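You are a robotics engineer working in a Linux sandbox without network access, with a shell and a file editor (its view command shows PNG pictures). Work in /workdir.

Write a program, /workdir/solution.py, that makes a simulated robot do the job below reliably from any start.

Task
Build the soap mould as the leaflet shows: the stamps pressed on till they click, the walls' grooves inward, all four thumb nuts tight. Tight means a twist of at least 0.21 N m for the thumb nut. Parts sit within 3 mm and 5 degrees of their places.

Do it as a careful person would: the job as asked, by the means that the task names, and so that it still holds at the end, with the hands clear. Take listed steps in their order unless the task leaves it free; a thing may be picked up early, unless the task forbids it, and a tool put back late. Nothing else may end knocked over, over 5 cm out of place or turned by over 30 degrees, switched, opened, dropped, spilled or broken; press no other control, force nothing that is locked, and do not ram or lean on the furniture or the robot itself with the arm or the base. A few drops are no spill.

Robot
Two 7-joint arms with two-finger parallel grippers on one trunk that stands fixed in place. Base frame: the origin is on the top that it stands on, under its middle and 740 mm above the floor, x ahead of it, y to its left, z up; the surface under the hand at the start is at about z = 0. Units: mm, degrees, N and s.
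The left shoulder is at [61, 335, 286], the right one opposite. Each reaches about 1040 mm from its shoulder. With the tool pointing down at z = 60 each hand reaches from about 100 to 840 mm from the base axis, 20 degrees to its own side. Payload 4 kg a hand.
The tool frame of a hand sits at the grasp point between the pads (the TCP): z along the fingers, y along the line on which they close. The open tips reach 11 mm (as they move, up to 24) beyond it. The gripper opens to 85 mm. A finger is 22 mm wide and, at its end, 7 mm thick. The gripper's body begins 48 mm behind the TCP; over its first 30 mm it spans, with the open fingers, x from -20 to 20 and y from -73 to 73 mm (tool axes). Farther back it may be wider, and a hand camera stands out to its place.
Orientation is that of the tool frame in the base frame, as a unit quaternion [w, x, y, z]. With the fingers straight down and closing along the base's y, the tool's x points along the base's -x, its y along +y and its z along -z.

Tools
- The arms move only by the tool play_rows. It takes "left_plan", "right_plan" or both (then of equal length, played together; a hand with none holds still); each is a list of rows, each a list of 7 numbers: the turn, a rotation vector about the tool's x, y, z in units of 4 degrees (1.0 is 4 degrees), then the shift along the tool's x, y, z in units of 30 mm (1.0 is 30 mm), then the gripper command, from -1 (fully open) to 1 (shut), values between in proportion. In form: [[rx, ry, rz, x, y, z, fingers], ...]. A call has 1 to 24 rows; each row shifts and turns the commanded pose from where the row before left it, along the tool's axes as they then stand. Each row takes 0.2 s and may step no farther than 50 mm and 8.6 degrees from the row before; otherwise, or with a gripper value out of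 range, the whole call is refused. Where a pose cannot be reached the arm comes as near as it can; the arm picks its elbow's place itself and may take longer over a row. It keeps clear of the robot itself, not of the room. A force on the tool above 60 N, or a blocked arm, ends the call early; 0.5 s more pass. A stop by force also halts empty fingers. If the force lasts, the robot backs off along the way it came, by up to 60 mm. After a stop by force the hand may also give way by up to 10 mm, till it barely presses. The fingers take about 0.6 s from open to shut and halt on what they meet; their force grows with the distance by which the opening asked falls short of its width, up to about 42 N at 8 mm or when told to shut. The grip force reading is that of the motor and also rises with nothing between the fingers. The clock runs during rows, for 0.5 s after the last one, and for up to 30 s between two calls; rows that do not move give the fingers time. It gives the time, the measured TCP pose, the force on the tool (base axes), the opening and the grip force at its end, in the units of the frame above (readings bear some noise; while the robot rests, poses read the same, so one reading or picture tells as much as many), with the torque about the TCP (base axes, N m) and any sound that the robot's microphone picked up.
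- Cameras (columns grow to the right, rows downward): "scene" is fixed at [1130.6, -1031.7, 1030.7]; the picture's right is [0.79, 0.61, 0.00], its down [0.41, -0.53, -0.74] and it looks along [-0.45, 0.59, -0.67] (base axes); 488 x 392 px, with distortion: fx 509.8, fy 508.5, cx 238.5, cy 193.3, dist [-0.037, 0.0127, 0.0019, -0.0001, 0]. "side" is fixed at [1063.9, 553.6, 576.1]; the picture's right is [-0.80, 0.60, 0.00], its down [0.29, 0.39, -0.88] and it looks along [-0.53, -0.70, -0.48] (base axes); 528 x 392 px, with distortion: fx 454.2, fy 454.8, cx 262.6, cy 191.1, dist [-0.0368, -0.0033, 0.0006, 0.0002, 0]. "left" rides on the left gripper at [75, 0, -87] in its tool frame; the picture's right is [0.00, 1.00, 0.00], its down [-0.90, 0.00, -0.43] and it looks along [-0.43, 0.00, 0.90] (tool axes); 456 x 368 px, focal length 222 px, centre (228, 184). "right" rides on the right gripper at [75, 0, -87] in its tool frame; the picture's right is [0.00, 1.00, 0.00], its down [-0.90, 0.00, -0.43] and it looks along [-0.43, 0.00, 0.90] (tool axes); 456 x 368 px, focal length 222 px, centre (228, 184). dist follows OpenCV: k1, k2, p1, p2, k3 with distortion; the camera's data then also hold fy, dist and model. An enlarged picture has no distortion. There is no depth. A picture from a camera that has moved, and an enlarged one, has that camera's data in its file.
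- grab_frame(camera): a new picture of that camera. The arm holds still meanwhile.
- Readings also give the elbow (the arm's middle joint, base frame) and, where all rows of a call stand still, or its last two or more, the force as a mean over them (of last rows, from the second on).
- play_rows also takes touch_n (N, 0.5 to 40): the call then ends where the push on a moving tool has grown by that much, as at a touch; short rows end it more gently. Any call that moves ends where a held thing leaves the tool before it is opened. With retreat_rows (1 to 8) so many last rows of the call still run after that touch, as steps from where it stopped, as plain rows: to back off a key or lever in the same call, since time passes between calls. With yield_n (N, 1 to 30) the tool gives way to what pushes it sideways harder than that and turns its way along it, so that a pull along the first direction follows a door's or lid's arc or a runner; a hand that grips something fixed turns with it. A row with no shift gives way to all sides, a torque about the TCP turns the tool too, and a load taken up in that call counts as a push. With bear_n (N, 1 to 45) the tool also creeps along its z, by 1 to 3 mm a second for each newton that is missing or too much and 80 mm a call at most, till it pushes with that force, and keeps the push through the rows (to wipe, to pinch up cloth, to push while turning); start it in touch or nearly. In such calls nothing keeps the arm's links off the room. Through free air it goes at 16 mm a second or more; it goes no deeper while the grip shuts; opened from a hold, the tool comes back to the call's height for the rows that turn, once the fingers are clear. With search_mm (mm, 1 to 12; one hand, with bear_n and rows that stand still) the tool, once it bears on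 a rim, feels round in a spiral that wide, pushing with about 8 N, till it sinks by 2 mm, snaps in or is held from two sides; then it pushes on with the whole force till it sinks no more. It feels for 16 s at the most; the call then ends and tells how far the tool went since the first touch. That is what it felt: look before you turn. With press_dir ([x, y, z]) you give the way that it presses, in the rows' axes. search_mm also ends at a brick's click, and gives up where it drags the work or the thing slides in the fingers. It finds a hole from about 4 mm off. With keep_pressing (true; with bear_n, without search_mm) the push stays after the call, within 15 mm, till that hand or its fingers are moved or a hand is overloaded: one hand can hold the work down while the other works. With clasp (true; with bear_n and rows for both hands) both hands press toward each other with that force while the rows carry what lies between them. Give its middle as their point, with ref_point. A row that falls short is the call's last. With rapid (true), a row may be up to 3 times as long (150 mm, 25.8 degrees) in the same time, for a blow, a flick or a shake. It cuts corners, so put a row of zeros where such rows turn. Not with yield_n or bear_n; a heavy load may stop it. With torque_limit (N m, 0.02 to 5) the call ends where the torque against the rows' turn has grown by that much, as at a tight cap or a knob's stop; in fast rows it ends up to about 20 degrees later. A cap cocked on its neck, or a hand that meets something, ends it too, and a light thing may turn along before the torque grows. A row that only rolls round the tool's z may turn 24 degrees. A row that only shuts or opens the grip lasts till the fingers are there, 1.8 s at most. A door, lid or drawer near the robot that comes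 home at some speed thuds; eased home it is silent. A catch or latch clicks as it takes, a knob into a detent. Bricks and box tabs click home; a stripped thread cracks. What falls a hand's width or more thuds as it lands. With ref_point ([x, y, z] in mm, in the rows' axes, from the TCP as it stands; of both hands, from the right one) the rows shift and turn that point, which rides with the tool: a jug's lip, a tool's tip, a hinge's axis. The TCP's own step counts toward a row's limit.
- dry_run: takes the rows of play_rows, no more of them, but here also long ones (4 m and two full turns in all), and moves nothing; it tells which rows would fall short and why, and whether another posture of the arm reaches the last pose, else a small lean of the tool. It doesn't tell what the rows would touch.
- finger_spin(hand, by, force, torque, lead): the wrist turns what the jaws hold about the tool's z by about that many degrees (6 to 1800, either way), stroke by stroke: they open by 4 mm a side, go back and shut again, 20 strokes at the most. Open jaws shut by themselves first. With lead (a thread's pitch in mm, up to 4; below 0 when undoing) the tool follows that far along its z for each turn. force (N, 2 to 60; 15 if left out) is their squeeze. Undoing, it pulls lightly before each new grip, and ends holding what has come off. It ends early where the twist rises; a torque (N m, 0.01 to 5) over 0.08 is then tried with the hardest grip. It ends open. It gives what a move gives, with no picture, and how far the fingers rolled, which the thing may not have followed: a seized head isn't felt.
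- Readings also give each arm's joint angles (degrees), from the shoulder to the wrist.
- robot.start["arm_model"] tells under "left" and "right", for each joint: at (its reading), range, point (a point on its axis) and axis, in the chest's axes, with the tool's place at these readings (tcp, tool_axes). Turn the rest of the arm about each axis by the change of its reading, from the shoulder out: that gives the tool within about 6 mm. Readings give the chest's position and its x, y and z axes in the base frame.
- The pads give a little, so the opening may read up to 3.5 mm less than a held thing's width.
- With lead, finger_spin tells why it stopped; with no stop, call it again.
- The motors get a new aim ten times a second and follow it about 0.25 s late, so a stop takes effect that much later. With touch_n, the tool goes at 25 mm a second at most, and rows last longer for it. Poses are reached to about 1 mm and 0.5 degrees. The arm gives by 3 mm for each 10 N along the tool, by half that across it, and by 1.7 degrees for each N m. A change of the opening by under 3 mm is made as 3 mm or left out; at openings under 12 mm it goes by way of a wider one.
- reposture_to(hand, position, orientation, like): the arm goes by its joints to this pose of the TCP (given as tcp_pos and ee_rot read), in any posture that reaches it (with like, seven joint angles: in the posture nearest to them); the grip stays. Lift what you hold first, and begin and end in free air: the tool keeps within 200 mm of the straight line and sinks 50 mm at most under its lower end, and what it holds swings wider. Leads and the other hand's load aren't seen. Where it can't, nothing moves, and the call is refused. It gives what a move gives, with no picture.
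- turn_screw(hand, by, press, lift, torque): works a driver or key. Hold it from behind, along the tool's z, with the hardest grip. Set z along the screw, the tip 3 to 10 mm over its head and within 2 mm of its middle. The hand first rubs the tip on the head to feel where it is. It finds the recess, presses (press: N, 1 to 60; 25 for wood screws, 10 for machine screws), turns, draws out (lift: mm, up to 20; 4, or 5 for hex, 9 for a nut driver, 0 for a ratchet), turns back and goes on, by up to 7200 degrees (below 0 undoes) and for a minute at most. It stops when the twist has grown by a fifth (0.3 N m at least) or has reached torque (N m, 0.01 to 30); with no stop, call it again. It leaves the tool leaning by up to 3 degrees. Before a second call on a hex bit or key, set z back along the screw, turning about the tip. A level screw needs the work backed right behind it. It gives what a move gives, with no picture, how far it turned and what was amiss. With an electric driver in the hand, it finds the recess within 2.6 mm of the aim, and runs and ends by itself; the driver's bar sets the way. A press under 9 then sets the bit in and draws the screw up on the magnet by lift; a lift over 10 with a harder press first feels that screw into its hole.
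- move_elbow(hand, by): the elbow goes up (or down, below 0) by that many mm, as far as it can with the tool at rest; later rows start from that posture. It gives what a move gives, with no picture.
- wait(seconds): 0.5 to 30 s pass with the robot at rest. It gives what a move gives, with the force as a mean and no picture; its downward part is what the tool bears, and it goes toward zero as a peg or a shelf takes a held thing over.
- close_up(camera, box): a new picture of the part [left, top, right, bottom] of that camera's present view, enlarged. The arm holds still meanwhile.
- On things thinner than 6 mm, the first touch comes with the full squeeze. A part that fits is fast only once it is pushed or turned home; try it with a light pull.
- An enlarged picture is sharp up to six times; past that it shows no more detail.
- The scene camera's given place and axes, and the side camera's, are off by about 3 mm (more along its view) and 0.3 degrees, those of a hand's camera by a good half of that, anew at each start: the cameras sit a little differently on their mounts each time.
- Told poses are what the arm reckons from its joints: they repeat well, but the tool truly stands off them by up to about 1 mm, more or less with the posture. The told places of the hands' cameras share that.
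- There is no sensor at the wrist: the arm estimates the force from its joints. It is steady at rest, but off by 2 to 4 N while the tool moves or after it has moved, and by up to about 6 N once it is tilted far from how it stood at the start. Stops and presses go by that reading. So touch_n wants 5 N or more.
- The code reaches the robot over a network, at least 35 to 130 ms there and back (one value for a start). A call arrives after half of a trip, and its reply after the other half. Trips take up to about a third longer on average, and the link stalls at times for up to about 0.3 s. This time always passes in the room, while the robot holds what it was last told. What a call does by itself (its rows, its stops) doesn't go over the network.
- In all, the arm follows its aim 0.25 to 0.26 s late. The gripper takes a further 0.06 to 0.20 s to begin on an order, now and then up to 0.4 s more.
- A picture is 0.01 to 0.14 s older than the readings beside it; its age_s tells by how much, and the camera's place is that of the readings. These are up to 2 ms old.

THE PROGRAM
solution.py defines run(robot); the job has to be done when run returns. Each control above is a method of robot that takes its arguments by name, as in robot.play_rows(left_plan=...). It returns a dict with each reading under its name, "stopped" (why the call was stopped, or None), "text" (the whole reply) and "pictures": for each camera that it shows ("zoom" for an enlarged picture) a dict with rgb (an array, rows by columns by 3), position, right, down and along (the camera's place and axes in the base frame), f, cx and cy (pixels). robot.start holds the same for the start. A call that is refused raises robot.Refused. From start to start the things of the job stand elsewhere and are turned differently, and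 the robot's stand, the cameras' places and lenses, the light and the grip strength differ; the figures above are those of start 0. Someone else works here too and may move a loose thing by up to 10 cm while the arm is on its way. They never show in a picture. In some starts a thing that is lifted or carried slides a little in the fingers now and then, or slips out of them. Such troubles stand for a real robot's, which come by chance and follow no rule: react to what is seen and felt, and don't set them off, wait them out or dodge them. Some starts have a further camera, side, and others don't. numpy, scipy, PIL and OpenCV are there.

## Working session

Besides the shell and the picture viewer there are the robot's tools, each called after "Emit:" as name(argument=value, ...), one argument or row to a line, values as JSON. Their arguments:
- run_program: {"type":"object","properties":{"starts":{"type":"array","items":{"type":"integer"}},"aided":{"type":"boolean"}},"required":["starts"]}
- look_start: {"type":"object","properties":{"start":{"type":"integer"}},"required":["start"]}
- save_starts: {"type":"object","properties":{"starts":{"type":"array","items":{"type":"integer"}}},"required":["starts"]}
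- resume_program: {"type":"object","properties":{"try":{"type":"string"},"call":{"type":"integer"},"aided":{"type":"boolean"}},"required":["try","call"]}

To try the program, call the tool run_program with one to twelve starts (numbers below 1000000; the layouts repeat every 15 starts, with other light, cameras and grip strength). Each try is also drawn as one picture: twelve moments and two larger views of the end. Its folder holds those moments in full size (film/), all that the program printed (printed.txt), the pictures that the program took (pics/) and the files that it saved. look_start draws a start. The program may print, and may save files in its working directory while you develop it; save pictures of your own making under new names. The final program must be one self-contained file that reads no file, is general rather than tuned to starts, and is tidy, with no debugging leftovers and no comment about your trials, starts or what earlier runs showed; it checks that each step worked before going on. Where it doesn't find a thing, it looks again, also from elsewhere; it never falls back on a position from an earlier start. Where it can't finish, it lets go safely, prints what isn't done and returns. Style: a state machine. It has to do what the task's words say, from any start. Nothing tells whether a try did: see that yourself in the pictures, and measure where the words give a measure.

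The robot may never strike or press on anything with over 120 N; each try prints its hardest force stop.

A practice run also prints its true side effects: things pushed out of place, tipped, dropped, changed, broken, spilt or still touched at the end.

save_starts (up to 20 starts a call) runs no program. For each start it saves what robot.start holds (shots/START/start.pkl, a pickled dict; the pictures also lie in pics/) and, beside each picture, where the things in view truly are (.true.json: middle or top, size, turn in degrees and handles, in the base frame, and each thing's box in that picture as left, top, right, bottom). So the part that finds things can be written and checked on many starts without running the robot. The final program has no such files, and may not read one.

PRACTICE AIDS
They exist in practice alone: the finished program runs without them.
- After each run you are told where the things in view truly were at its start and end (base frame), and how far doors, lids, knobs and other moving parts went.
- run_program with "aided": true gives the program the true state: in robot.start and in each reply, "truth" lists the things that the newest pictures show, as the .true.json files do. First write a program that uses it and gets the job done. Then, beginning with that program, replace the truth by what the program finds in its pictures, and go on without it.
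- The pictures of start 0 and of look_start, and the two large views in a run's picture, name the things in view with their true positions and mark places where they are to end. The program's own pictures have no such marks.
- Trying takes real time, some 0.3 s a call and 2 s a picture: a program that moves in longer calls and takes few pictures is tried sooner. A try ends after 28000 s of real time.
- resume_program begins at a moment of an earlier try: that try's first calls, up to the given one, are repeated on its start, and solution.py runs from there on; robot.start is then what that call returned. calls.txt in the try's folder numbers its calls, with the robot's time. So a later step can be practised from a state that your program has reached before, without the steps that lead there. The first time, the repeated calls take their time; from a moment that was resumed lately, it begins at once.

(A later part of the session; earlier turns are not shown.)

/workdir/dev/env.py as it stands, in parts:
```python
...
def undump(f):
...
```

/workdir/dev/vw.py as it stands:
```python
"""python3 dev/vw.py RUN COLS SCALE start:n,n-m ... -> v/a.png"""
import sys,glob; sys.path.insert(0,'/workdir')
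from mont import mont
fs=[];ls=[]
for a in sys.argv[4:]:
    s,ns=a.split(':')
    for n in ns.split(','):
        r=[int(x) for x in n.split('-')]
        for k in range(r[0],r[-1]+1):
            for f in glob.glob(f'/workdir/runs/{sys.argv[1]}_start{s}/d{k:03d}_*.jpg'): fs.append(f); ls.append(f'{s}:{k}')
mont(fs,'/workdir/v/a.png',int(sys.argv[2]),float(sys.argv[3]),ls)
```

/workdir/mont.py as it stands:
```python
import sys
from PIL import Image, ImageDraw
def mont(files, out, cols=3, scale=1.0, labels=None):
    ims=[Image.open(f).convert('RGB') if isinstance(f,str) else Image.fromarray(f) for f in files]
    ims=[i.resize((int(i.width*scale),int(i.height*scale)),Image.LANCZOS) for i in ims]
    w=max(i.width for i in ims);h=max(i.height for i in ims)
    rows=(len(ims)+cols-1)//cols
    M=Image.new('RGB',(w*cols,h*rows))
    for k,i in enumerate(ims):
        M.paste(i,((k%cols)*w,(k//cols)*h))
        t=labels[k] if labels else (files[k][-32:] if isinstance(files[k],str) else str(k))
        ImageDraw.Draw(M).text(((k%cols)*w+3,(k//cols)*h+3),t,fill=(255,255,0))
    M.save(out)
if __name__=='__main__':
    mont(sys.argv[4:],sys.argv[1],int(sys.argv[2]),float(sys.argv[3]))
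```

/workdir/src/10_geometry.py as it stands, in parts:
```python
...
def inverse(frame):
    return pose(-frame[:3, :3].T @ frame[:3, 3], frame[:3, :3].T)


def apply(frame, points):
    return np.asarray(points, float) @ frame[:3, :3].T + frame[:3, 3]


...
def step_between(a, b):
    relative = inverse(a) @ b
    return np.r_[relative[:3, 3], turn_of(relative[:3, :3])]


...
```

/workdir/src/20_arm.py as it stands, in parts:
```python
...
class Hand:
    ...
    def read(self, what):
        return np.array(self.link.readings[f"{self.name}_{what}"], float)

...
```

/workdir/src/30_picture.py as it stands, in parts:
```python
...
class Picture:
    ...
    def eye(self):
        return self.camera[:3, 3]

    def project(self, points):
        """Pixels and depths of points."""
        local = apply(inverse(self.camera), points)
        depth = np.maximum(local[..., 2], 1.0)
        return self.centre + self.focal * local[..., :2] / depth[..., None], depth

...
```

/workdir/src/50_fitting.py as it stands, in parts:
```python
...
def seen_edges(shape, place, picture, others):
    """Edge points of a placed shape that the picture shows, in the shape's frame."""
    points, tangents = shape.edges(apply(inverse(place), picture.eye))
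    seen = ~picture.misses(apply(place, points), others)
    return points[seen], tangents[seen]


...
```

Emit:
run_program(
  starts=[46,47,49,50,51,53,54,55,56,57,58,59],
)

```text
start 46: the program ran to its end; ended at 1225 s after 722 calls; force stops 0; side effects: none; picture: runs/023_start46/film.png
truly, at the start (base frame, mm): soap mould base middle [492.0, 32.0, 60.0], turned 100.0 degrees; long mould wall middle [610.0, -403.0, 11.0], turned -171.0 degrees; short mould wall middle [556.0, -250.0, 37.0], turned -172.0 degrees; long mould wall middle [637.0, -286.0, 37.0], turned 12.0 degrees; short mould wall middle [525.0, -141.0, 37.0], turned -170.0 degrees; long divider middle [465.0, 200.0, 35.0], turned -170.0 degrees; cross divider middle [458.0, 239.0, 35.0], turned -170.0 degrees; clamp bar middle [442.0, 328.0, 30.0], turned -170.0 degrees; cross divider middle [451.0, 279.0, 35.0], turned -170.0 degrees; clamp bar middle [431.0, 391.0, 30.0], turned -170.0 degrees; lavender soap stamp middle [649.0, -140.0, 20.0], turned 104.0 degrees; mint soap stamp middle [707.0, -133.0, 20.0], turned 100.0 degrees; honey soap stamp middle [639.0, -2.0, 20.0], turned 100.0 degrees; honey soap stamp middle [715.0, 9.0, 20.0], turned -168.0 degrees; mint soap stamp middle [714.0, -73.0, 20.0], turned -19.0 degrees; lavender soap stamp middle [696.0, -212.0, 20.0], turned 17.0 degrees
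truly, at the end (base frame, mm): soap mould base middle [494.0, 33.0, 60.0], turned 100.0 degrees; long mould wall middle [409.0, 17.0, 55.0], turned -80.0 degrees; short mould wall middle [509.0, -54.0, 55.0], turned 11.0 degrees; long mould wall middle [578.0, 48.0, 55.0], turned 100.0 degrees; short mould wall middle [478.0, 119.0, 55.0], turned -170.0 degrees; long divider middle [494.0, 33.0, 53.0], turned 100.0 degrees; cross divider middle [490.0, 60.0, 53.0], turned 10.0 degrees; clamp bar middle [475.0, 139.0, 83.0], turned 10.0 degrees; cross divider middle [499.0, 5.0, 53.0], turned 10.0 degrees; clamp bar middle [513.0, -72.0, 83.0], turned -170.0 degrees; lavender soap stamp middle [446.0, 82.0, 38.0], turned -98.0 degrees; mint soap stamp middle [532.0, 40.0, 38.0], turned -128.0 degrees; honey soap stamp middle [522.0, 95.0, 38.0], turned 129.0 degrees; honey soap stamp middle [465.0, -29.0, 38.0], turned 153.0 degrees; mint soap stamp middle [456.0, 26.0, 38.0], turned 119.0 degrees; lavender soap stamp middle [542.0, -15.0, 38.0], turned 147.0 degrees
The mould is built.
home 19 setbacks 0 real 2947

start 47: the program ran to its end; ended at 1175 s after 709 calls; force stops 0; side effects: none; picture: runs/023_start47/film.png
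truly, at the start (base frame, mm): soap mould base middle [485.0, 6.0, 60.0], turned 89.0 degrees; long mould wall middle [499.0, -404.0, 33.0], turned -20.0 degrees; short mould wall middle [484.0, -226.0, 37.0], turned 179.0 degrees; long mould wall middle [506.0, -293.0, 37.0], turned -2.0 degrees; short mould wall middle [485.0, -170.0, 37.0], turned 179.0 degrees; long divider middle [489.0, 176.0, 35.0], turned 179.0 degrees; cross divider middle [490.0, 216.0, 35.0], turned 179.0 degrees; clamp bar middle [491.0, 306.0, 30.0], turned 179.0 degrees; cross divider middle [490.0, 256.0, 35.0], turned 179.0 degrees; clamp bar middle [491.0, 370.0, 30.0], turned 179.0 degrees; lavender soap stamp middle [632.0, -120.0, 20.0], turned 56.0 degrees; mint soap stamp middle [689.0, -305.0, 20.0], turned -176.0 degrees; honey soap stamp middle [696.0, -85.0, 20.0], turned 170.0 degrees; honey soap stamp middle [667.0, -1.0, 20.0], turned 89.0 degrees; mint soap stamp middle [677.0, -244.0, 20.0], turned -162.0 degrees; lavender soap stamp middle [614.0, -178.0, 20.0], turned -157.0 degrees
truly, at the end (base frame, mm): soap mould base middle [487.0, 7.0, 60.0], turned 89.0 degrees; long mould wall middle [400.0, 9.0, 55.0], turned -91.0 degrees; short mould wall middle [487.0, 96.0, 55.0], turned 179.0 degrees; long mould wall middle [573.0, 6.0, 55.0], turned 89.0 degrees; short mould wall middle [485.0, -81.0, 55.0], turned -1.0 degrees; long divider middle [486.0, 7.0, 53.0], turned -91.0 degrees; cross divider middle [487.0, 36.0, 53.0], turned 179.0 degrees; clamp bar middle [488.0, 116.0, 83.0], turned 179.0 degrees; cross divider middle [486.0, -20.0, 53.0], turned 179.0 degrees; clamp bar middle [486.0, -101.0, 83.0], turned 180.0 degrees; lavender soap stamp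 middle [525.0, -49.0, 38.0], turned -1.0 degrees; mint soap stamp middle [526.0, 7.0, 38.0], turned -19.0 degrees; honey soap stamp middle [526.0, 63.0, 38.0], turned 170.0 degrees; honey soap stamp middle [447.0, -48.0, 38.0], turned 147.0 degrees; mint soap stamp middle [448.0, 8.0, 38.0], turned 135.0 degrees; lavender soap stamp middle [448.0, 64.0, 38.0], turned -112.0 degrees
The mould is built.
home 19 setbacks 0 real 2869

start 49: the program ran to its end; ended at 1463 s after 860 calls; force stops 0; side effects: none; picture: runs/023_start49/film.png
truly, at the start (base frame, mm): soap mould base middle [481.0, -49.0, 60.0], turned 104.0 degrees; long mould wall middle [615.0, -402.0, 37.0], turned 12.0 degrees; short mould wall middle [537.0, -274.0, 37.0], turned -166.0 degrees; long mould wall middle [567.0, -332.0, 37.0], turned -166.0 degrees; short mould wall middle [524.0, -219.0, 37.0], turned -166.0 degrees; long divider middle [443.0, 117.0, 35.0], turned -166.0 degrees; cross divider middle [433.0, 156.0, 35.0], turned -166.0 degrees; clamp bar middle [412.0, 243.0, 30.0], turned -166.0 degrees; cross divider middle [424.0, 195.0, 35.0], turned -166.0 degrees; clamp bar middle [397.0, 305.0, 30.0], turned -166.0 degrees; lavender soap stamp middle [676.0, -163.0, 20.0], turned -76.0 degrees; mint soap stamp middle [742.0, -170.0, 15.0], turned 104.0 degrees; honey soap stamp middle [645.0, -94.0, 20.0], turned -82.0 degrees; honey soap stamp middle [656.0, 8.0, 20.0], turned 100.0 degrees; mint soap stamp middle [699.0, -203.0, 20.0], turned -161.0 degrees; lavender soap stamp middle [720.0, -264.0, 20.0], turned 104.0 degrees
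truly, at the end (base frame, mm): soap mould base middle [482.0, -50.0, 60.0], turned 103.0 degrees; long mould wall middle [565.0, -30.0, 55.0], turned 103.0 degrees; short mould wall middle [502.0, -136.0, 55.0], turned 14.0 degrees; long mould wall middle [397.0, -70.0, 55.0], turned -77.0 degrees; short mould wall middle [461.0, 36.0, 55.0], turned -166.0 degrees; long divider middle [482.0, -50.0, 53.0], turned 103.0 degrees; cross divider middle [475.0, -22.0, 53.0], turned -167.0 degrees; clamp bar middle [507.0, -154.0, 83.0], turned 13.0 degrees; cross divider middle [488.0, -77.0, 53.0], turned 14.0 degrees; clamp bar middle [457.0, 55.0, 83.0], turned 13.0 degrees; lavender soap stamp middle [431.0, -4.0, 38.0], turned -53.0 degrees; mint soap stamp middle [520.0, -41.0, 38.0], turned -166.0 degrees; honey soap stamp middle [457.0, -113.0, 38.0], turned -100.0 degrees; honey soap stamp middle [507.0, 14.0, 38.0], turned -16.0 degrees; mint soap stamp middle [444.0, -59.0, 38.0], turned 8.0 degrees; lavender soap stamp middle [533.0, -95.0, 38.0], turned -17.0 degrees
Setback 213 the lavender stamp left the fingers
Setback 463 the long divider is not where it was
Setback 547 the cross divider left the fingers
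The mould is built.
home 19 setbacks 3 real 3469

start 50: the program ran to its end; ended at 1248 s after 743 calls; force stops 0; side effects: none; picture: runs/023_start50/film.png
truly, at the start (base frame, mm): soap mould base middle [469.0, 17.0, 60.0], turned 85.0 degrees; long mould wall middle [377.0, -363.0, 37.0], turned 8.0 degrees; short mould wall middle [398.0, -233.0, 37.0], turned 177.0 degrees; long mould wall middle [458.0, -279.0, 37.0], turned 175.0 degrees; short mould wall middle [454.0, -159.0, 37.0], turned 175.0 degrees; long divider middle [487.0, 186.0, 35.0], turned 175.0 degrees; cross divider middle [491.0, 226.0, 35.0], turned 175.0 degrees; clamp bar middle [500.0, 315.0, 30.0], turned 175.0 degrees; cross divider middle [495.0, 265.0, 35.0], turned 175.0 degrees; clamp bar middle [506.0, 379.0, 30.0], turned 175.0 degrees; lavender soap stamp middle [629.0, -402.0, 13.0], turned -61.0 degrees; mint soap stamp middle [625.0, -171.0, 20.0], turned -173.0 degrees; honey soap stamp middle [700.0, 79.0, 15.0], turned -128.0 degrees; honey soap stamp middle [719.0, 220.0, 13.0], turned -46.0 degrees; mint soap stamp middle [681.0, -282.0, 6.0], turned -20.0 degrees; lavender soap stamp middle [681.0, -138.0, 14.0], turned -132.0 degrees
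truly, at the end (base frame, mm): soap mould base middle [470.0, 16.0, 60.0], turned 84.0 degrees; long mould wall middle [384.0, 24.0, 55.0], turned -96.0 degrees; short mould wall middle [479.0, 103.0, 55.0], turned 175.0 degrees; long mould wall middle [557.0, 8.0, 55.0], turned 84.0 degrees; short mould wall middle [462.0, -71.0, 55.0], turned -5.0 degrees; long divider middle [471.0, 16.0, 53.0], turned -95.0 degrees; cross divider middle [474.0, 44.0, 53.0], turned 175.0 degrees; clamp bar middle [480.0, 123.0, 83.0], turned 174.0 degrees; cross divider middle [469.0, -12.0, 53.0], turned 174.0 degrees; clamp bar middle [460.0, -92.0, 83.0], turned 174.0 degrees; lavender soap stamp middle [437.0, 76.0, 38.0], turned 99.0 degrees; mint soap stamp middle [509.0, 12.0, 38.0], turned 74.0 degrees; honey soap stamp middle [515.0, 68.0, 38.0], turned -66.0 degrees; honey soap stamp middle [426.0, -36.0, 38.0], turned -151.0 degrees; mint soap stamp middle [431.0, 20.0, 38.0], turned 76.0 degrees; lavender soap stamp middle [504.0, -43.0, 38.0], turned -124.0 degrees
Setback 654 no thumb nut is in sight
The mould is built.
home 19 setbacks 1 real 2980

start 51: the program ran to its end; ended at 1744 s after 1003 calls; force stops 0; side effects: none; picture: runs/023_start51/film.png
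truly, at the start (base frame, mm): soap mould base middle [483.0, -39.0, 60.0], turned 105.0 degrees; long mould wall middle [570.0, -400.0, 37.0], turned -171.0 degrees; short mould wall middle [544.0, -263.0, 37.0], turned -165.0 degrees; long mould wall middle [575.0, -320.0, 37.0], turned -165.0 degrees; short mould wall middle [530.0, -209.0, 37.0], turned -165.0 degrees; long divider middle [442.0, 126.0, 35.0], turned -165.0 degrees; cross divider middle [431.0, 165.0, 35.0], turned -165.0 degrees; clamp bar middle [409.0, 252.0, 30.0], turned -165.0 degrees; cross divider middle [421.0, 203.0, 35.0], turned -165.0 degrees; clamp bar middle [392.0, 314.0, 30.0], turned -165.0 degrees; lavender soap stamp middle [772.0, -358.0, 20.0], turned -9.0 degrees; mint soap stamp middle [722.0, -170.0, 20.0], turned -17.0 degrees; honey soap stamp middle [721.0, -61.0, 15.0], turned 94.0 degrees; honey soap stamp middle [641.0, 251.0, 14.0], turned 172.0 degrees; mint soap stamp middle [658.0, -146.0, 20.0], turned 132.0 degrees; lavender soap stamp middle [773.0, -229.0, 6.0], turned -173.0 degrees
truly, at the end (base frame, mm): soap mould base middle [485.0, -39.0, 60.0], turned 105.0 degrees; long mould wall middle [568.0, -16.0, 55.0], turned 105.0 degrees; short mould wall middle [507.0, -124.0, 55.0], turned 15.0 degrees; long mould wall middle [401.0, -61.0, 55.0], turned -75.0 degrees; short mould wall middle [462.0, 47.0, 55.0], turned -165.0 degrees; long divider middle [484.0, -39.0, 53.0], turned 105.0 degrees; cross divider middle [477.0, -12.0, 53.0], turned 15.0 degrees; clamp bar middle [512.0, -143.0, 83.0], turned -165.0 degrees; cross divider middle [491.0, -66.0, 53.0], turned -165.0 degrees; clamp bar middle [456.0, 65.0, 83.0], turned 15.0 degrees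; lavender soap stamp middle [537.0, -83.0, 38.0], turned -25.0 degrees; mint soap stamp middle [447.0, -49.0, 38.0], turned -51.0 degrees; honey soap stamp middle [461.0, -103.0, 38.0], turned -14.0 degrees; honey soap stamp middle [508.0, 25.0, 38.0], turned -138.0 degrees; mint soap stamp middle [522.0, -29.0, 38.0], turned -109.0 degrees; lavender soap stamp middle [433.0, 5.0, 38.0], turned -117.0 degrees
Setback 203 the left hand finds no place to look from
Setback 285 the left hand finds no place to look from
Setback 567 the cross divider left the fingers
Setback 617 the cross divider left the fingers
Setback 838 no thumb nut is in sight
Setback 875 no thumb nut is in sight
Setback 913 no thumb nut is in sight
Setback 966 the thumb nut left the fingers
Setback 1003 no thumb nut is in sight
home 18 setbacks 9 real 3843

start 53: the program ran to its end; ended at 1716 s after 935 calls; force stops 0; side effects: none; picture: runs/023_start53/film.png
truly, at the start (base frame, mm): soap mould base middle [369.0, -7.0, 60.0], turned 135.0 degrees; long mould wall middle [674.0, -291.0, 20.0], turned 65.0 degrees; short mould wall middle [533.0, -170.0, 37.0], turned -135.0 degrees; long mould wall middle [589.0, -205.0, 37.0], turned -135.0 degrees; short mould wall middle [543.0, -110.0, 37.0], turned -135.0 degrees; long divider middle [250.0, 115.0, 35.0], turned -135.0 degrees; cross divider middle [222.0, 143.0, 35.0], turned -135.0 degrees; clamp bar middle [159.0, 207.0, 30.0], turned -135.0 degrees; cross divider middle [194.0, 172.0, 35.0], turned -135.0 degrees; clamp bar middle [114.0, 253.0, 30.0], turned -135.0 degrees; lavender soap stamp middle [730.0, -113.0, 20.0], turned 135.0 degrees; mint soap stamp middle [627.0, 9.0, 20.0], turned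 -89.0 degrees; honey soap stamp middle [630.0, -86.0, 20.0], turned 53.0 degrees; honey soap stamp middle [282.0, 245.0, 20.0], turned 171.0 degrees; mint soap stamp middle [591.0, 71.0, 20.0], turned -80.0 degrees; lavender soap stamp middle [743.0, -59.0, 13.0], turned -172.0 degrees
truly, at the end (base frame, mm): soap mould base middle [369.0, -7.0, 60.0], turned 135.0 degrees; long mould wall middle [431.0, 54.0, 55.0], turned 135.0 degrees; short mould wall middle [433.0, -70.0, 55.0], turned 45.0 degrees; long mould wall middle [309.0, -68.0, 55.0], turned -45.0 degrees; short mould wall middle [309.0, 55.0, 55.0], turned -135.0 degrees; long divider middle [370.0, -7.0, 53.0], turned -45.0 degrees; cross divider middle [389.0, -27.0, 53.0], turned -136.0 degrees; clamp bar middle [446.0, -84.0, 83.0], turned 45.0 degrees; cross divider middle [350.0, 12.0, 53.0], turned -135.0 degrees; clamp bar middle [114.0, 253.0, 30.0], turned -135.0 degrees; lavender soap stamp middle [437.0, -19.0, 38.0], turned 139.0 degrees; mint soap stamp middle [342.0, -34.0, 38.0], turned -173.0 degrees; honey soap stamp middle [358.0, 61.0, 38.0], turned -29.0 degrees; honey soap stamp middle [381.0, -74.0, 38.0], turned -155.0 degrees; mint soap stamp middle [397.0, 21.0, 38.0], turned -71.0 degrees; lavender soap stamp middle [302.0, 6.0, 38.0], turned 10.0 degrees
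Setback 559 the right hand has no clear way
Setback 607 the right hand has no clear way
Setback 654 the right hand has no clear way
Setback 701 the right hand has no clear way
Setback 749 the right hand has no clear way
Setback 797 the right hand has no clear way
Setback 843 the clamp bar leaves no room for the fingers
Setback 889 the right hand has no clear way
Setback 935 the right hand has no clear way
home 14 setbacks 9 real 3686

start 54: the program ran to its end; ended at 1662 s after 913 calls; force stops 0; side effects: none; picture: runs/023_start54/film.png
truly, at the start (base frame, mm): soap mould base middle [413.0, -35.0, 60.0], turned 140.0 degrees; long mould wall middle [700.0, -250.0, 37.0], turned -130.0 degrees; short mould wall middle [594.0, -181.0, 37.0], turned -130.0 degrees; long mould wall middle [609.0, -269.0, 37.0], turned 41.0 degrees; short mould wall middle [807.0, -223.0, 6.0], turned -130.0 degrees; long divider middle [284.0, 75.0, 35.0], turned -130.0 degrees; cross divider middle [253.0, 100.0, 35.0], turned -130.0 degrees; clamp bar middle [183.0, 157.0, 30.0], turned -130.0 degrees; cross divider middle [222.0, 125.0, 35.0], turned -130.0 degrees; clamp bar middle [134.0, 198.0, 30.0], turned -130.0 degrees; lavender soap stamp middle [817.0, -77.0, 14.0], turned 176.0 degrees; mint soap stamp middle [599.0, 50.0, 20.0], turned -122.0 degrees; honey soap stamp middle [563.0, 171.0, 6.0], turned -164.0 degrees; honey soap stamp middle [394.0, 272.0, 15.0], turned -42.0 degrees; mint soap stamp middle [667.0, -91.0, 20.0], turned 123.0 degrees; lavender soap stamp middle [708.0, -22.0, 20.0], turned -125.0 degrees
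truly, at the end (base frame, mm): soap mould base middle [415.0, -36.0, 60.0], turned 141.0 degrees; long mould wall middle [360.0, -102.0, 55.0], turned -39.0 degrees; short mould wall middle [347.0, 20.0, 55.0], turned -130.0 degrees; long mould wall middle [470.0, 32.0, 55.0], turned 141.0 degrees; short mould wall middle [484.0, -90.0, 55.0], turned 51.0 degrees; long divider middle [415.0, -35.0, 53.0], turned -39.0 degrees; cross divider middle [393.0, -17.0, 53.0], turned -129.0 degrees; clamp bar middle [498.0, -104.0, 83.0], turned 50.0 degrees; cross divider middle [437.0, -53.0, 53.0], turned -129.0 degrees; clamp bar middle [331.0, 33.0, 83.0], turned -129.0 degrees; lavender soap stamp middle [483.0, -41.0, 38.0], turned 5.0 degrees; mint soap stamp middle [390.0, -66.0, 38.0], turned -65.0 degrees; honey soap stamp middle [397.0, 30.0, 38.0], turned -130.0 degrees; honey soap stamp middle [433.0, -101.0, 38.0], turned -148.0 degrees; mint soap stamp middle [440.0, -6.0, 38.0], turned -112.0 degrees; lavender soap stamp middle [347.0, -30.0, 38.0], turned -34.0 degrees
Setback 70 the mint stamp is not where it was
Setback 481 the short wall leaves no room for the fingers
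Setback 539 the fingers missed the short wall
The mould is built.
home 19 setbacks 3 real 3828

start 55: the program ran to its end; ended at 1395 s after 781 calls; force stops 0; side effects: none; picture: runs/023_start55/film.png
truly, at the start (base frame, mm): soap mould base middle [432.0, -39.0, 60.0], turned 76.0 degrees; long mould wall middle [331.0, -469.0, 11.0], turned 160.0 degrees; short mould wall middle [379.0, -264.0, 37.0], turned 166.0 degrees; long mould wall middle [378.0, -330.0, 37.0], turned 166.0 degrees; short mould wall middle [392.0, -210.0, 37.0], turned 166.0 degrees; long divider middle [475.0, 126.0, 35.0], turned 166.0 degrees; cross divider middle [485.0, 165.0, 35.0], turned 166.0 degrees; clamp bar middle [506.0, 252.0, 30.0], turned 166.0 degrees; cross divider middle [494.0, 204.0, 35.0], turned 166.0 degrees; clamp bar middle [521.0, 314.0, 30.0], turned 166.0 degrees; lavender soap stamp middle [621.0, -225.0, 14.0], turned 91.0 degrees; mint soap stamp middle [603.0, -288.0, 14.0], turned -93.0 degrees; honey soap stamp middle [541.0, -285.0, 20.0], turned 38.0 degrees; honey soap stamp middle [625.0, -73.0, 20.0], turned 33.0 degrees; mint soap stamp middle [586.0, -351.0, 15.0], turned 42.0 degrees; lavender soap stamp middle [582.0, -158.0, 20.0], turned 34.0 degrees
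truly, at the end (base frame, mm): soap mould base middle [434.0, -37.0, 60.0], turned 76.0 degrees; long mould wall middle [517.0, -57.0, 55.0], turned 76.0 degrees; short mould wall middle [414.0, -122.0, 55.0], turned -14.0 degrees; long mould wall middle [350.0, -16.0, 55.0], turned -104.0 degrees; short mould wall middle [456.0, 50.0, 55.0], turned 166.0 degrees; long divider middle [435.0, -36.0, 53.0], turned 76.0 degrees; cross divider middle [441.0, -10.0, 53.0], turned 166.0 degrees; clamp bar middle [460.0, 68.0, 83.0], turned 166.0 degrees; cross divider middle [428.0, -64.0, 53.0], turned 166.0 degrees; clamp bar middle [408.0, -141.0, 83.0], turned 166.0 degrees; lavender soap stamp middle [410.0, 27.0, 38.0], turned -152.0 degrees; mint soap stamp middle [396.0, -27.0, 38.0], turned 59.0 degrees; honey soap stamp middle [485.0, 8.0, 38.0], turned -76.0 degrees; honey soap stamp middle [383.0, -82.0, 38.0], turned 114.0 degrees; mint soap stamp middle [472.0, -46.0, 38.0], turned 163.0 degrees; lavender soap stamp middle [458.0, -101.0, 38.0], turned -160.0 degrees
Setback 707 no thumb nut is in sight
The mould is built.
home 19 setbacks 1 real 3277

start 56: the program ran to its end; ended at 550 s after 299 calls; force stops 0; side effects: soap stamp2 is still touched; picture: runs/023_start56/film.png
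truly, at the start (base frame, mm): soap mould base middle [456.0, -16.0, 60.0], turned 105.0 degrees; long mould wall middle [493.0, -401.0, 37.0], turned 21.0 degrees; short mould wall middle [517.0, -240.0, 37.0], turned -165.0 degrees; long mould wall middle [547.0, -298.0, 37.0], turned -165.0 degrees; short mould wall middle [503.0, -186.0, 37.0], turned -165.0 degrees; long divider middle [415.0, 149.0, 35.0], turned -165.0 degrees; cross divider middle [405.0, 187.0, 35.0], turned -165.0 degrees; clamp bar middle [382.0, 274.0, 30.0], turned -165.0 degrees; cross divider middle [394.0, 226.0, 35.0], turned -165.0 degrees; clamp bar middle [365.0, 336.0, 30.0], turned -165.0 degrees; lavender soap stamp middle [771.0, -348.0, 14.0], turned 130.0 degrees; mint soap stamp middle [723.0, -289.0, 20.0], turned 33.0 degrees; honey soap stamp middle [675.0, 95.0, 6.0], turned -116.0 degrees; honey soap stamp middle [681.0, 41.0, 6.0], turned -92.0 degrees; mint soap stamp middle [671.0, -38.0, 20.0], turned -124.0 degrees; lavender soap stamp middle [623.0, -79.0, 20.0], turned 141.0 degrees
truly, at the end (base frame, mm): soap mould base middle [457.0, -16.0, 60.0], turned 105.0 degrees; long mould wall middle [493.0, -401.0, 37.0], turned 21.0 degrees; short mould wall middle [517.0, -240.0, 37.0], turned -165.0 degrees; long mould wall middle [547.0, -298.0, 37.0], turned -165.0 degrees; short mould wall middle [503.0, -186.0, 37.0], turned -165.0 degrees; long divider middle [415.0, 149.0, 35.0], turned -165.0 degrees; cross divider middle [405.0, 187.0, 35.0], turned -165.0 degrees; clamp bar middle [382.0, 274.0, 30.0], turned -165.0 degrees; cross divider middle [394.0, 226.0, 35.0], turned -165.0 degrees; clamp bar middle [366.0, 336.0, 30.0], turned -165.0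 degrees; lavender soap stamp middle [771.0, -348.0, 13.0], turned 131.0 degrees; mint soap stamp middle [495.0, -6.0, 38.0], turned 66.0 degrees; honey soap stamp middle [433.0, -79.0, 262.0], turned -14.0 degrees; honey soap stamp middle [481.0, 48.0, 38.0], turned -165.0 degrees; mint soap stamp middle [420.0, -26.0, 38.0], turned -132.0 degrees; lavender soap stamp middle [584.0, 9.0, 20.0], turned 145.0 degrees
Setback 138 the lavender stamp is not where it was
Setback 271 the honey stamp does not go in
Setback 275 there is no place to lay the honey stamp down
Setback 279 there is no place to lay the honey stamp down
Setback 283 there is no place to lay the honey stamp down
Setback 287 there is no place to lay the honey stamp down
Setback 291 there is no place to lay the honey stamp down
Setback 295 there is no place to lay the honey stamp down
Setback 299 there is no place to lay the honey stamp down
home 3 setbacks 9 real 1484

start 57: the program ran to its end; ended at 1172 s after 700 calls; force stops 0; side effects: none; picture: runs/023_start57/film.png
truly, at the start (base frame, mm): soap mould base middle [469.0, -34.0, 60.0], turned 89.0 degrees; long mould wall middle [477.0, -392.0, 37.0], turned 179.0 degrees; short mould wall middle [693.0, -244.0, 23.0], turned -87.0 degrees; long mould wall middle [468.0, -344.0, 37.0], turned -2.0 degrees; short mould wall middle [466.0, -210.0, 37.0], turned 179.0 degrees; long divider middle [475.0, 136.0, 35.0], turned 179.0 degrees; cross divider middle [476.0, 176.0, 35.0], turned 179.0 degrees; clamp bar middle [478.0, 266.0, 30.0], turned 179.0 degrees; cross divider middle [477.0, 216.0, 35.0], turned 179.0 degrees; clamp bar middle [480.0, 330.0, 30.0], turned 179.0 degrees; lavender soap stamp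 middle [501.0, -434.0, 14.0], turned -111.0 degrees; mint soap stamp middle [532.0, -270.0, 20.0], turned 154.0 degrees; honey soap stamp middle [694.0, -105.0, 14.0], turned 48.0 degrees; honey soap stamp middle [701.0, 142.0, 13.0], turned 101.0 degrees; mint soap stamp middle [640.0, 26.0, 20.0], turned 108.0 degrees; lavender soap stamp middle [657.0, -391.0, 20.0], turned 74.0 degrees
truly, at the end (base frame, mm): soap mould base middle [470.0, -33.0, 60.0], turned 89.0 degrees; long mould wall middle [383.0, -31.0, 55.0], turned -91.0 degrees; short mould wall middle [471.0, 55.0, 55.0], turned 179.0 degrees; long mould wall middle [556.0, -35.0, 55.0], turned 89.0 degrees; short mould wall middle [468.0, -121.0, 55.0], turned -1.0 degrees; long divider middle [470.0, -33.0, 53.0], turned -91.0 degrees; cross divider middle [469.0, -60.0, 53.0], turned 179.0 degrees; clamp bar middle [473.0, 74.0, 83.0], turned 179.0 degrees; cross divider middle [471.0, -5.0, 53.0], turned 179.0 degrees; clamp bar middle [468.0, -141.0, 83.0], turned 178.0 degrees; lavender soap stamp middle [507.0, -90.0, 38.0], turned -122.0 degrees; mint soap stamp middle [509.0, -34.0, 38.0], turned -170.0 degrees; honey soap stamp middle [510.0, 22.0, 38.0], turned 162.0 degrees; honey soap stamp middle [429.0, -88.0, 38.0], turned -1.0 degrees; mint soap stamp middle [431.0, -32.0, 38.0], turned 35.0 degrees; lavender soap stamp middle [432.0, 24.0, 38.0], turned -165.0 degrees
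The mould is built.
home 19 setbacks 0 real 2824

start 58: the program ran to its end; ended at 1211 s after 744 calls; force stops 0; side effects: none; picture: runs/023_start58/film.png
truly, at the start (base frame, mm): soap mould base middle [472.0, 55.0, 60.0], turned 84.0 degrees; long mould wall middle [470.0, -389.0, 11.0], turned 173.0 degrees; short mould wall middle [452.0, -176.0, 37.0], turned 174.0 degrees; long mould wall middle [460.0, -241.0, 37.0], turned 174.0 degrees; short mould wall middle [457.0, -121.0, 37.0], turned 174.0 degrees; long divider middle [491.0, 224.0, 35.0], turned 174.0 degrees; cross divider middle [495.0, 263.0, 35.0], turned 174.0 degrees; clamp bar middle [504.0, 353.0, 30.0], turned 174.0 degrees; cross divider middle [499.0, 303.0, 35.0], turned 174.0 degrees; clamp bar middle [510.0, 417.0, 30.0], turned 174.0 degrees; lavender soap stamp middle [680.0, -231.0, 6.0], turned -111.0 degrees; mint soap stamp middle [633.0, -63.0, 20.0], turned -43.0 degrees; honey soap stamp middle [667.0, -337.0, 6.0], turned 110.0 degrees; honey soap stamp middle [744.0, 228.0, 6.0], turned -109.0 degrees; mint soap stamp middle [572.0, -210.0, 20.0], turned 68.0 degrees; lavender soap stamp middle [608.0, -151.0, 20.0], turned -101.0 degrees
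truly, at the end (base frame, mm): soap mould base middle [474.0, 56.0, 60.0], turned 84.0 degrees; long mould wall middle [560.0, 48.0, 55.0], turned 84.0 degrees; short mould wall middle [466.0, -31.0, 55.0], turned -6.0 degrees; long mould wall middle [389.0, 65.0, 55.0], turned -96.0 degrees; short mould wall middle [484.0, 145.0, 55.0], turned 175.0 degrees; long divider middle [474.0, 57.0, 53.0], turned 84.0 degrees; cross divider middle [477.0, 85.0, 53.0], turned 174.0 degrees; clamp bar middle [485.0, 164.0, 83.0], turned 174.0 degrees; cross divider middle [471.0, 29.0, 53.0], turned 174.0 degrees; clamp bar middle [464.0, -52.0, 83.0], turned 174.0 degrees; lavender soap stamp middle [507.0, -4.0, 38.0], turned -29.0 degrees; mint soap stamp middle [513.0, 52.0, 38.0], turned -34.0 degrees; honey soap stamp middle [518.0, 108.0, 38.0], turned 159.0 degrees; honey soap stamp middle [430.0, 4.0, 38.0], turned 130.0 degrees; mint soap stamp middle [435.0, 60.0, 38.0], turned 46.0 degrees; lavender soap stamp middle [441.0, 115.0, 38.0], turned -165.0 degrees
The mould is built.
home 19 setbacks 0 real 2870

start 59: the program ran to its end; ended at 1153 s after 691 calls; force stops 0; side effects: none; picture: runs/023_start59/film.png
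truly, at the start (base frame, mm): soap mould base middle [407.0, -69.0, 60.0], turned 83.0 degrees; long mould wall middle [360.0, -453.0, 37.0], turned 176.0 degrees; short mould wall middle [380.0, -299.0, 37.0], turned 173.0 degrees; long mould wall middle [387.0, -364.0, 37.0], turned 173.0 degrees; short mould wall middle [387.0, -244.0, 37.0], turned 173.0 degrees; long divider middle [431.0, 99.0, 35.0], turned 173.0 degrees; cross divider middle [436.0, 139.0, 35.0], turned 173.0 degrees; clamp bar middle [447.0, 228.0, 30.0], turned 173.0 degrees; cross divider middle [441.0, 179.0, 35.0], turned 173.0 degrees; clamp bar middle [455.0, 292.0, 30.0], turned 173.0 degrees; lavender soap stamp middle [400.0, -411.0, 20.0], turned -4.0 degrees; mint soap stamp middle [611.0, -309.0, 6.0], turned -124.0 degrees; honey soap stamp middle [611.0, -179.0, 20.0], turned 51.0 degrees; honey soap stamp middle [605.0, -60.0, 20.0], turned 34.0 degrees; mint soap stamp middle [587.0, -428.0, 15.0], turned -164.0 degrees; lavender soap stamp middle [505.0, -307.0, 20.0], turned 55.0 degrees
truly, at the end (base frame, mm): soap mould base middle [408.0, -68.0, 60.0], turned 83.0 degrees; long mould wall middle [495.0, -78.0, 55.0], turned 83.0 degrees; short mould wall middle [419.0, 20.0, 55.0], turned 173.0 degrees; long mould wall middle [322.0, -57.0, 55.0], turned -97.0 degrees; short mould wall middle [397.0, -155.0, 55.0], turned -7.0 degrees; long divider middle [409.0, -68.0, 53.0], turned -97.0 degrees; cross divider middle [405.0, -96.0, 53.0], turned 173.0 degrees; clamp bar middle [394.0, -174.0, 83.0], turned 173.0 degrees; cross divider middle [412.0, -39.0, 53.0], turned 173.0 degrees; clamp bar middle [422.0, 39.0, 83.0], turned 172.0 degrees; lavender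 soap stamp middle [440.0, -128.0, 38.0], turned -4.0 degrees; mint soap stamp middle [370.0, -63.0, 38.0], turned -52.0 degrees; honey soap stamp middle [363.0, -118.0, 38.0], turned 125.0 degrees; honey soap stamp middle [454.0, -17.0, 38.0], turned -12.0 degrees; mint soap stamp middle [447.0, -73.0, 38.0], turned -52.0 degrees; lavender soap stamp middle [377.0, -7.0, 38.0], turned -14.0 degrees
The mould is built.
home 19 setbacks 0 real 2810
```

```bash
cd /workdir; cat dev/sb.py; sed -n '/^\[2[0-9][0-9] /,$p' runs/023_start56/log.txt | cut -c1-220 | head -70
```

```text
"""python3 dev/sb.py RUN start:k ... : log lines of the state before the k-th setback"""
import sys,re
for a in sys.argv[2:]:
    s,ks=a.split(':'); L=open(f'/workdir/runs/{sys.argv[1]}_start{s}/log.txt').read().split('\n')
    idx=[i for i,l in enumerate(L) if 'SETBACK' in l]
    for k in ks.split(','):
        i=idx[int(k)]; j=max([n for n in range(i) if '] inspect' in L[n]]+[i-40])
        print('==',s,k); out=[]
        for l in L[j+1:i+1]:
            if re.search(r'\] (pick|carry|insert)|aim_at',l): continue
            l=re.sub(r'\s+',' ',l.replace('np.float64','')).replace('[ ','[')
            l=re.sub(r'(-?\d+\.\d)\d',r'\1',l) if 'held' not in l and 'support' not in l else l
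            out.append(l[:200]+('' if 'held' in l else '\n'))
        print(''.join(out),end='')
[203 t393 r993 c71] press honey stamp left
      207 play_rows heard: snap 
[208 t405 r1034 c72] inspect honey stamp left
    inspect d[37, 38, 39] honey stamp 0.89 [238.9  52.1   5.9] tilt 0 yaw -173.2
[215 t416 r1057 c73] pick honey stamp left
    pick ('left', 'grasp [ 0.   0.  18.9] from 0 w30 c3', 'open', np.float64(46.0), 'lean', 0)
    aim_at d[40] support 0.93/82 [239.   51.9   6. ] tilt 0 yaw -173.2
[221 t429 r1081 c73] carry honey stamp left
      held d41 0.92 1.4 [-0.1  2.3 -0.2] 
[222 t429 r1082 c74] insert honey stamp left
      held d42 0.85 5.9 [ 11.2   2.6 -26.7] SLIP
[224 t434 r1096 c74] carry honey stamp left
      held d43 0.84 0.1  
[225 t434 r1098 c74] insert honey stamp left
      held d44 0.83 0.0  
    look_at_mould d[45] support 0.85/239 [ 0.2 -0.2  0.1] tilt 0 yaw -0.1
      held d46 0.85 0.1  
      held d47 0.84 0.1  
    enter False 0.0 [1.52 1.41] [-0.58  0.08  1.47 -0.36 -0.15 -0.39] [-1.1 -0.8 -0.2]
[234 t445 r1128 c75] carry honey stamp left
      held d48 0.86 0.0  
[235 t445 r1129 c76] insert honey stamp left
      held d49 0.84 0.0  
    look_at_mould d[50] support 0.85/242 [0.  0.2 0. ] tilt 0 yaw 0.0
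      held d51 0.85 0.1  
      held d52 0.85 0.0  
    enter False 0.9 [1.3  1.26] [-0.24  0.39  1.28 -0.01  0.07  0.26] [-4.1  2.5  9.8]
[245 t461 r1187 c77] carry honey stamp left
      held d53 0.84 0.1  
[246 t461 r1188 c77] insert honey stamp left
      held d54 0.85 0.0  
    look_at_mould d[55] support 0.84/236 [-0.  -0.2  0. ] tilt 0 yaw 0.0
      held d56 0.86 0.0  
      held d57 0.87 0.1  
    enter False 1.4 [1.45 1.72] [ 0.02  0.47  1.59  0.11 -0.39  0.05] [-3.9  3.1 11. ]
[258 t481 r1265 c78] carry honey stamp left
      held d58 0.87 0.0  
[259 t481 r1266 c78] insert honey stamp left
      held d59 0.87 0.0  
    look_at_mould d[60] support 0.84/240 [ 0.1 -0.2  0. ] tilt 0 yaw 0.0
      held d61 0.85 0.1  
      held d62 0.86 0.2  
    enter False 1.9 [1.18 1.51] [-0.1  -0.6   1.35  0.13 -0.51  0.19] [-3.5  0.2  8.9]
  SETBACK the honey stamp does not go in
[271 t500 r1350 c79] recover honey stamp left
  SETBACK there is no place to lay the honey stamp down
[275 t507 r1367 c80] recover honey stamp left
  SETBACK there is no place to lay the honey stamp down
[279 t514 r1388 c81] recover honey stamp left
  SETBACK there is no place to lay the honey stamp down
[283 t521 r1408 c82] recover honey stamp left
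  SETBACK there is no place to lay the honey stamp down
[287 t528 r1427 c83] recover honey stamp left
  SETBACK there is no place to lay the honey stamp down
[291 t536 r1447 c84] recover honey stamp left
  SETBACK there is no place to lay the honey stamp down
[295 t543 r1466 c85] recover honey stamp left
  SETBACK there is no place to lay the honey stamp down
```

```bash
cd /workdir && python3 dev/vw.py 023 3 1 56:41,42,45,47,52,62
```

```text
(no output)
```

View /workdir/v/a.png

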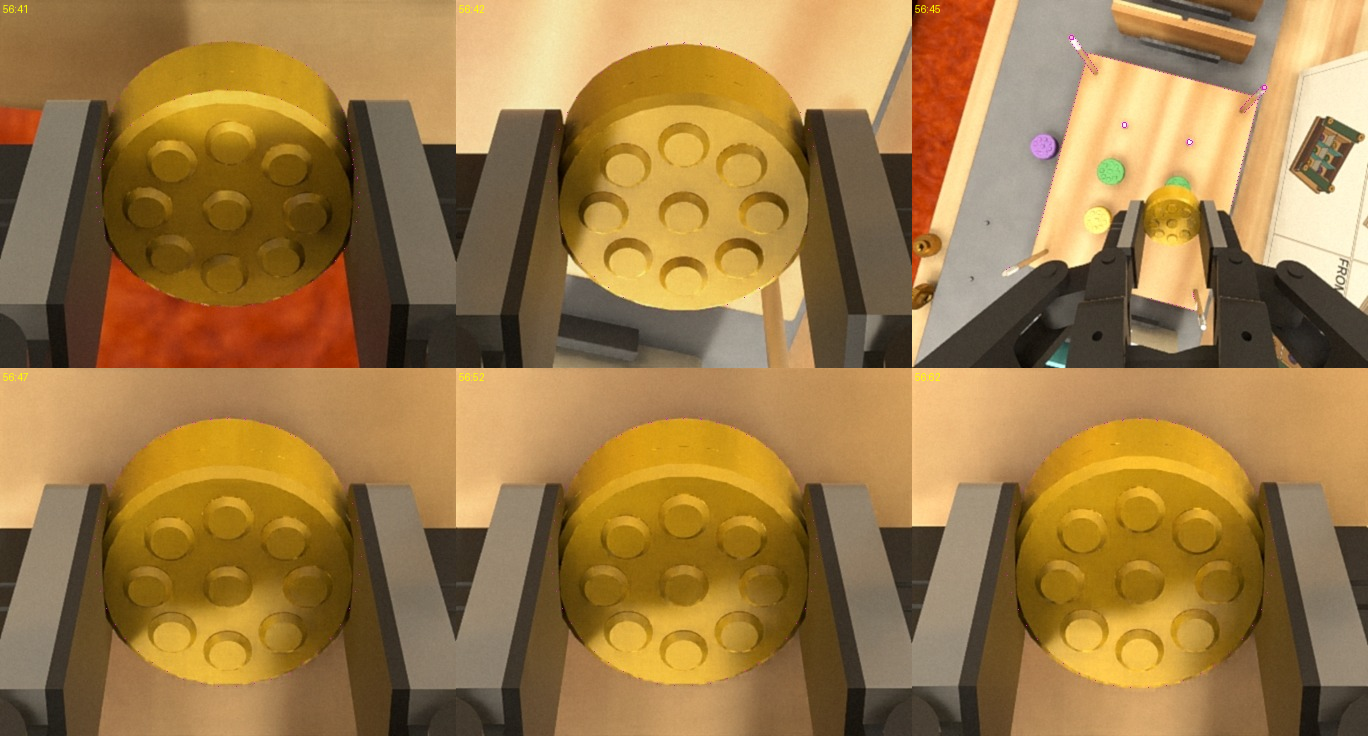

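```bash
cd /workdir && cat dev/env.py; ls runs/023_start56 | grep -E "p04[0-9]"; cat > /tmp/t2.py <<'E'
exec(open('/workdir/dev/env.py').read())
ims=[]
for n in (41,42):
    d=undump(f'/workdir/runs/023_start56/p0{n}_held.pkl'); p=d['picture']
    print(step_between(np.eye(4),inverse(p.tool)@d['expected']).round(1), (inverse(p.tool)@d['expected'])[:3,2].round(2),(inverse(p.tool)@d['result'][1])[:3,2:].round(2).T,p.opening)
    im=p.rgb.copy()
    for T,c in ((d['expected'],(0,0,255)),(d['result'][1],(255,0,255))):
        pts,_=seen_edges(d['kind'].shape,T,p,()); uv=p.project(apply(T,pts))[0]
        for u,v in np.round(uv).astype(int): cv2.circle(im,(u,v),2,c,-1)
    ims.append(cv2.resize(im,(684,552)))
cv2.imwrite('/workdir/v/a.png',np.hstack(ims)[...,::-1])
E
timeout 100 python3 -u /tmp/t2.py
```

```text
import glob,pickle,sys,json,time
sys.path.insert(0,'/workdir')
from mont import mont
for _f in sorted(glob.glob('/workdir/src/[0-9]*.py')): exec(compile(open(_f).read(),_f,'exec'))
np.set_printoptions(precision=2, suppress=True, linewidth=200)
def load(f): return pickle.load(open(f,'rb'))
def mklens(m):
    l=Lens(dict(right=X,down=Y,along=Z,position=0*X,f=222.5,cx=228,cy=184,rgb=np.zeros((368,456,3))),np.eye(4)); l.mount=m; return l
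def survey(run):
    d=load(f'/workdir/runs/{run}/survey.pkl')
    d['lens']={n:mklens(m) for n,m in d['mount'].items()}
    for p in d['pics']: p['pic']=Picture(p['data'],d['lens'][p['hand']],p['tool'],p['opening'])
    b=[t for t in d['truth'] if 'base' in t['name']][0]
    d['kit']=pose(np.array(b['centre'])*[1,1,0],turn(Z*(b['yaw']-90)))
    return d
def draw(pic,items,scale=1,others=()):
    im=cv2.resize(pic.rgb,None,fx=scale,fy=scale,interpolation=cv2.INTER_CUBIC)
    for k,(sh,T) in enumerate(items):
        pts,_=seen_edges(sh,T,pic,others); uv=(pic.project(apply(T,pts))[0]+.5)*scale-.5
        for u,v in np.round(uv).astype(int): im[max(v,0):v+1+(scale>1),max(u,0):u+1+(scale>1)]=[(255,0,255),(0,255,255),(0,0,255)][k%3]
    return im
def rawpic(f):
    d=load(f); C=camera_pose(d); M=pose([75,0,-87],turn([-20,-20,88.45])); return Picture(d,mklens(M),C@inverse(M),85)
RUNS=[f'008_start{s}' for s in (0,7,8,9,12,13)]
def calibrated(run):
    d=survey(run); Ks=[]
    for n in('right','left'):
        ps=[p for p in d['pics'] if p['hand']==n]
        Ks.append(calibrate(d['lens'][n],d['kit'],[p['pic'] for p in ps if p['tag']!='finger'],[p['pic'] for p in ps if p['tag']=='finger']))
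    d['K']=mean_pose(Ks); d['views']=[p['pic'] for p in d['pics'] if p['tag'] not in('finger','first')]; return d
DEBUG=[]
def match_truth(d,kind,T):
    key=kind.name.replace(' wall',' mould wall').replace(' stamp',' soap stamp')
    c=[(np.linalg.norm(np.array(t['centre'])-T[:3,3]),t) for t in d['truth'] if t['name']==key]
    return min(c,key=lambda e:e[0]) if c else (0,dict(tilt=-1,yaw=0))
KINDS={k.name:k for st in STEPS for k in st}
def undump(f):
    lenses={}
    def conv(o):
        if isinstance(o,tuple) and o and isinstance(o[0],str):
            if o[0]=='pic':
                key=o[2].tobytes()
                if key not in lenses:
                    l=lenses[key]=mklens(o[2]); l.fix,l.grey=o[3],o[4]
                return Picture(o[1],lenses[key],o[5],o[6])
            if o[0]=='shape': return globals()[o[1][0]] if isinstance(o[1],list) else Shape(o[1])
            if o[0]=='kind': return KINDS[o[1]]
        if isinstance(o,(list,tuple)): return [conv(x) for x in o]
        return o
    return {a:conv(b) for a,b in load(f).items()}
p040_aim_at.pkl
p041_held.pkl
p042_held.pkl
p045_look_at_mould.pkl
[  0.3  -0.   18.4 180.    0.    0. ] [ 0.  0. -1.] [[ 0.   -0.   -1.  ]
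 [ 0.08 -0.   20.68]] 29.1
[  0.1  -0.   20.7 180.   -0.    0.3] [ 0. -0. -1.] [[ 0.45 -0.   -0.89]
 [ 2.01 -0.   21.11]] 28.8
```

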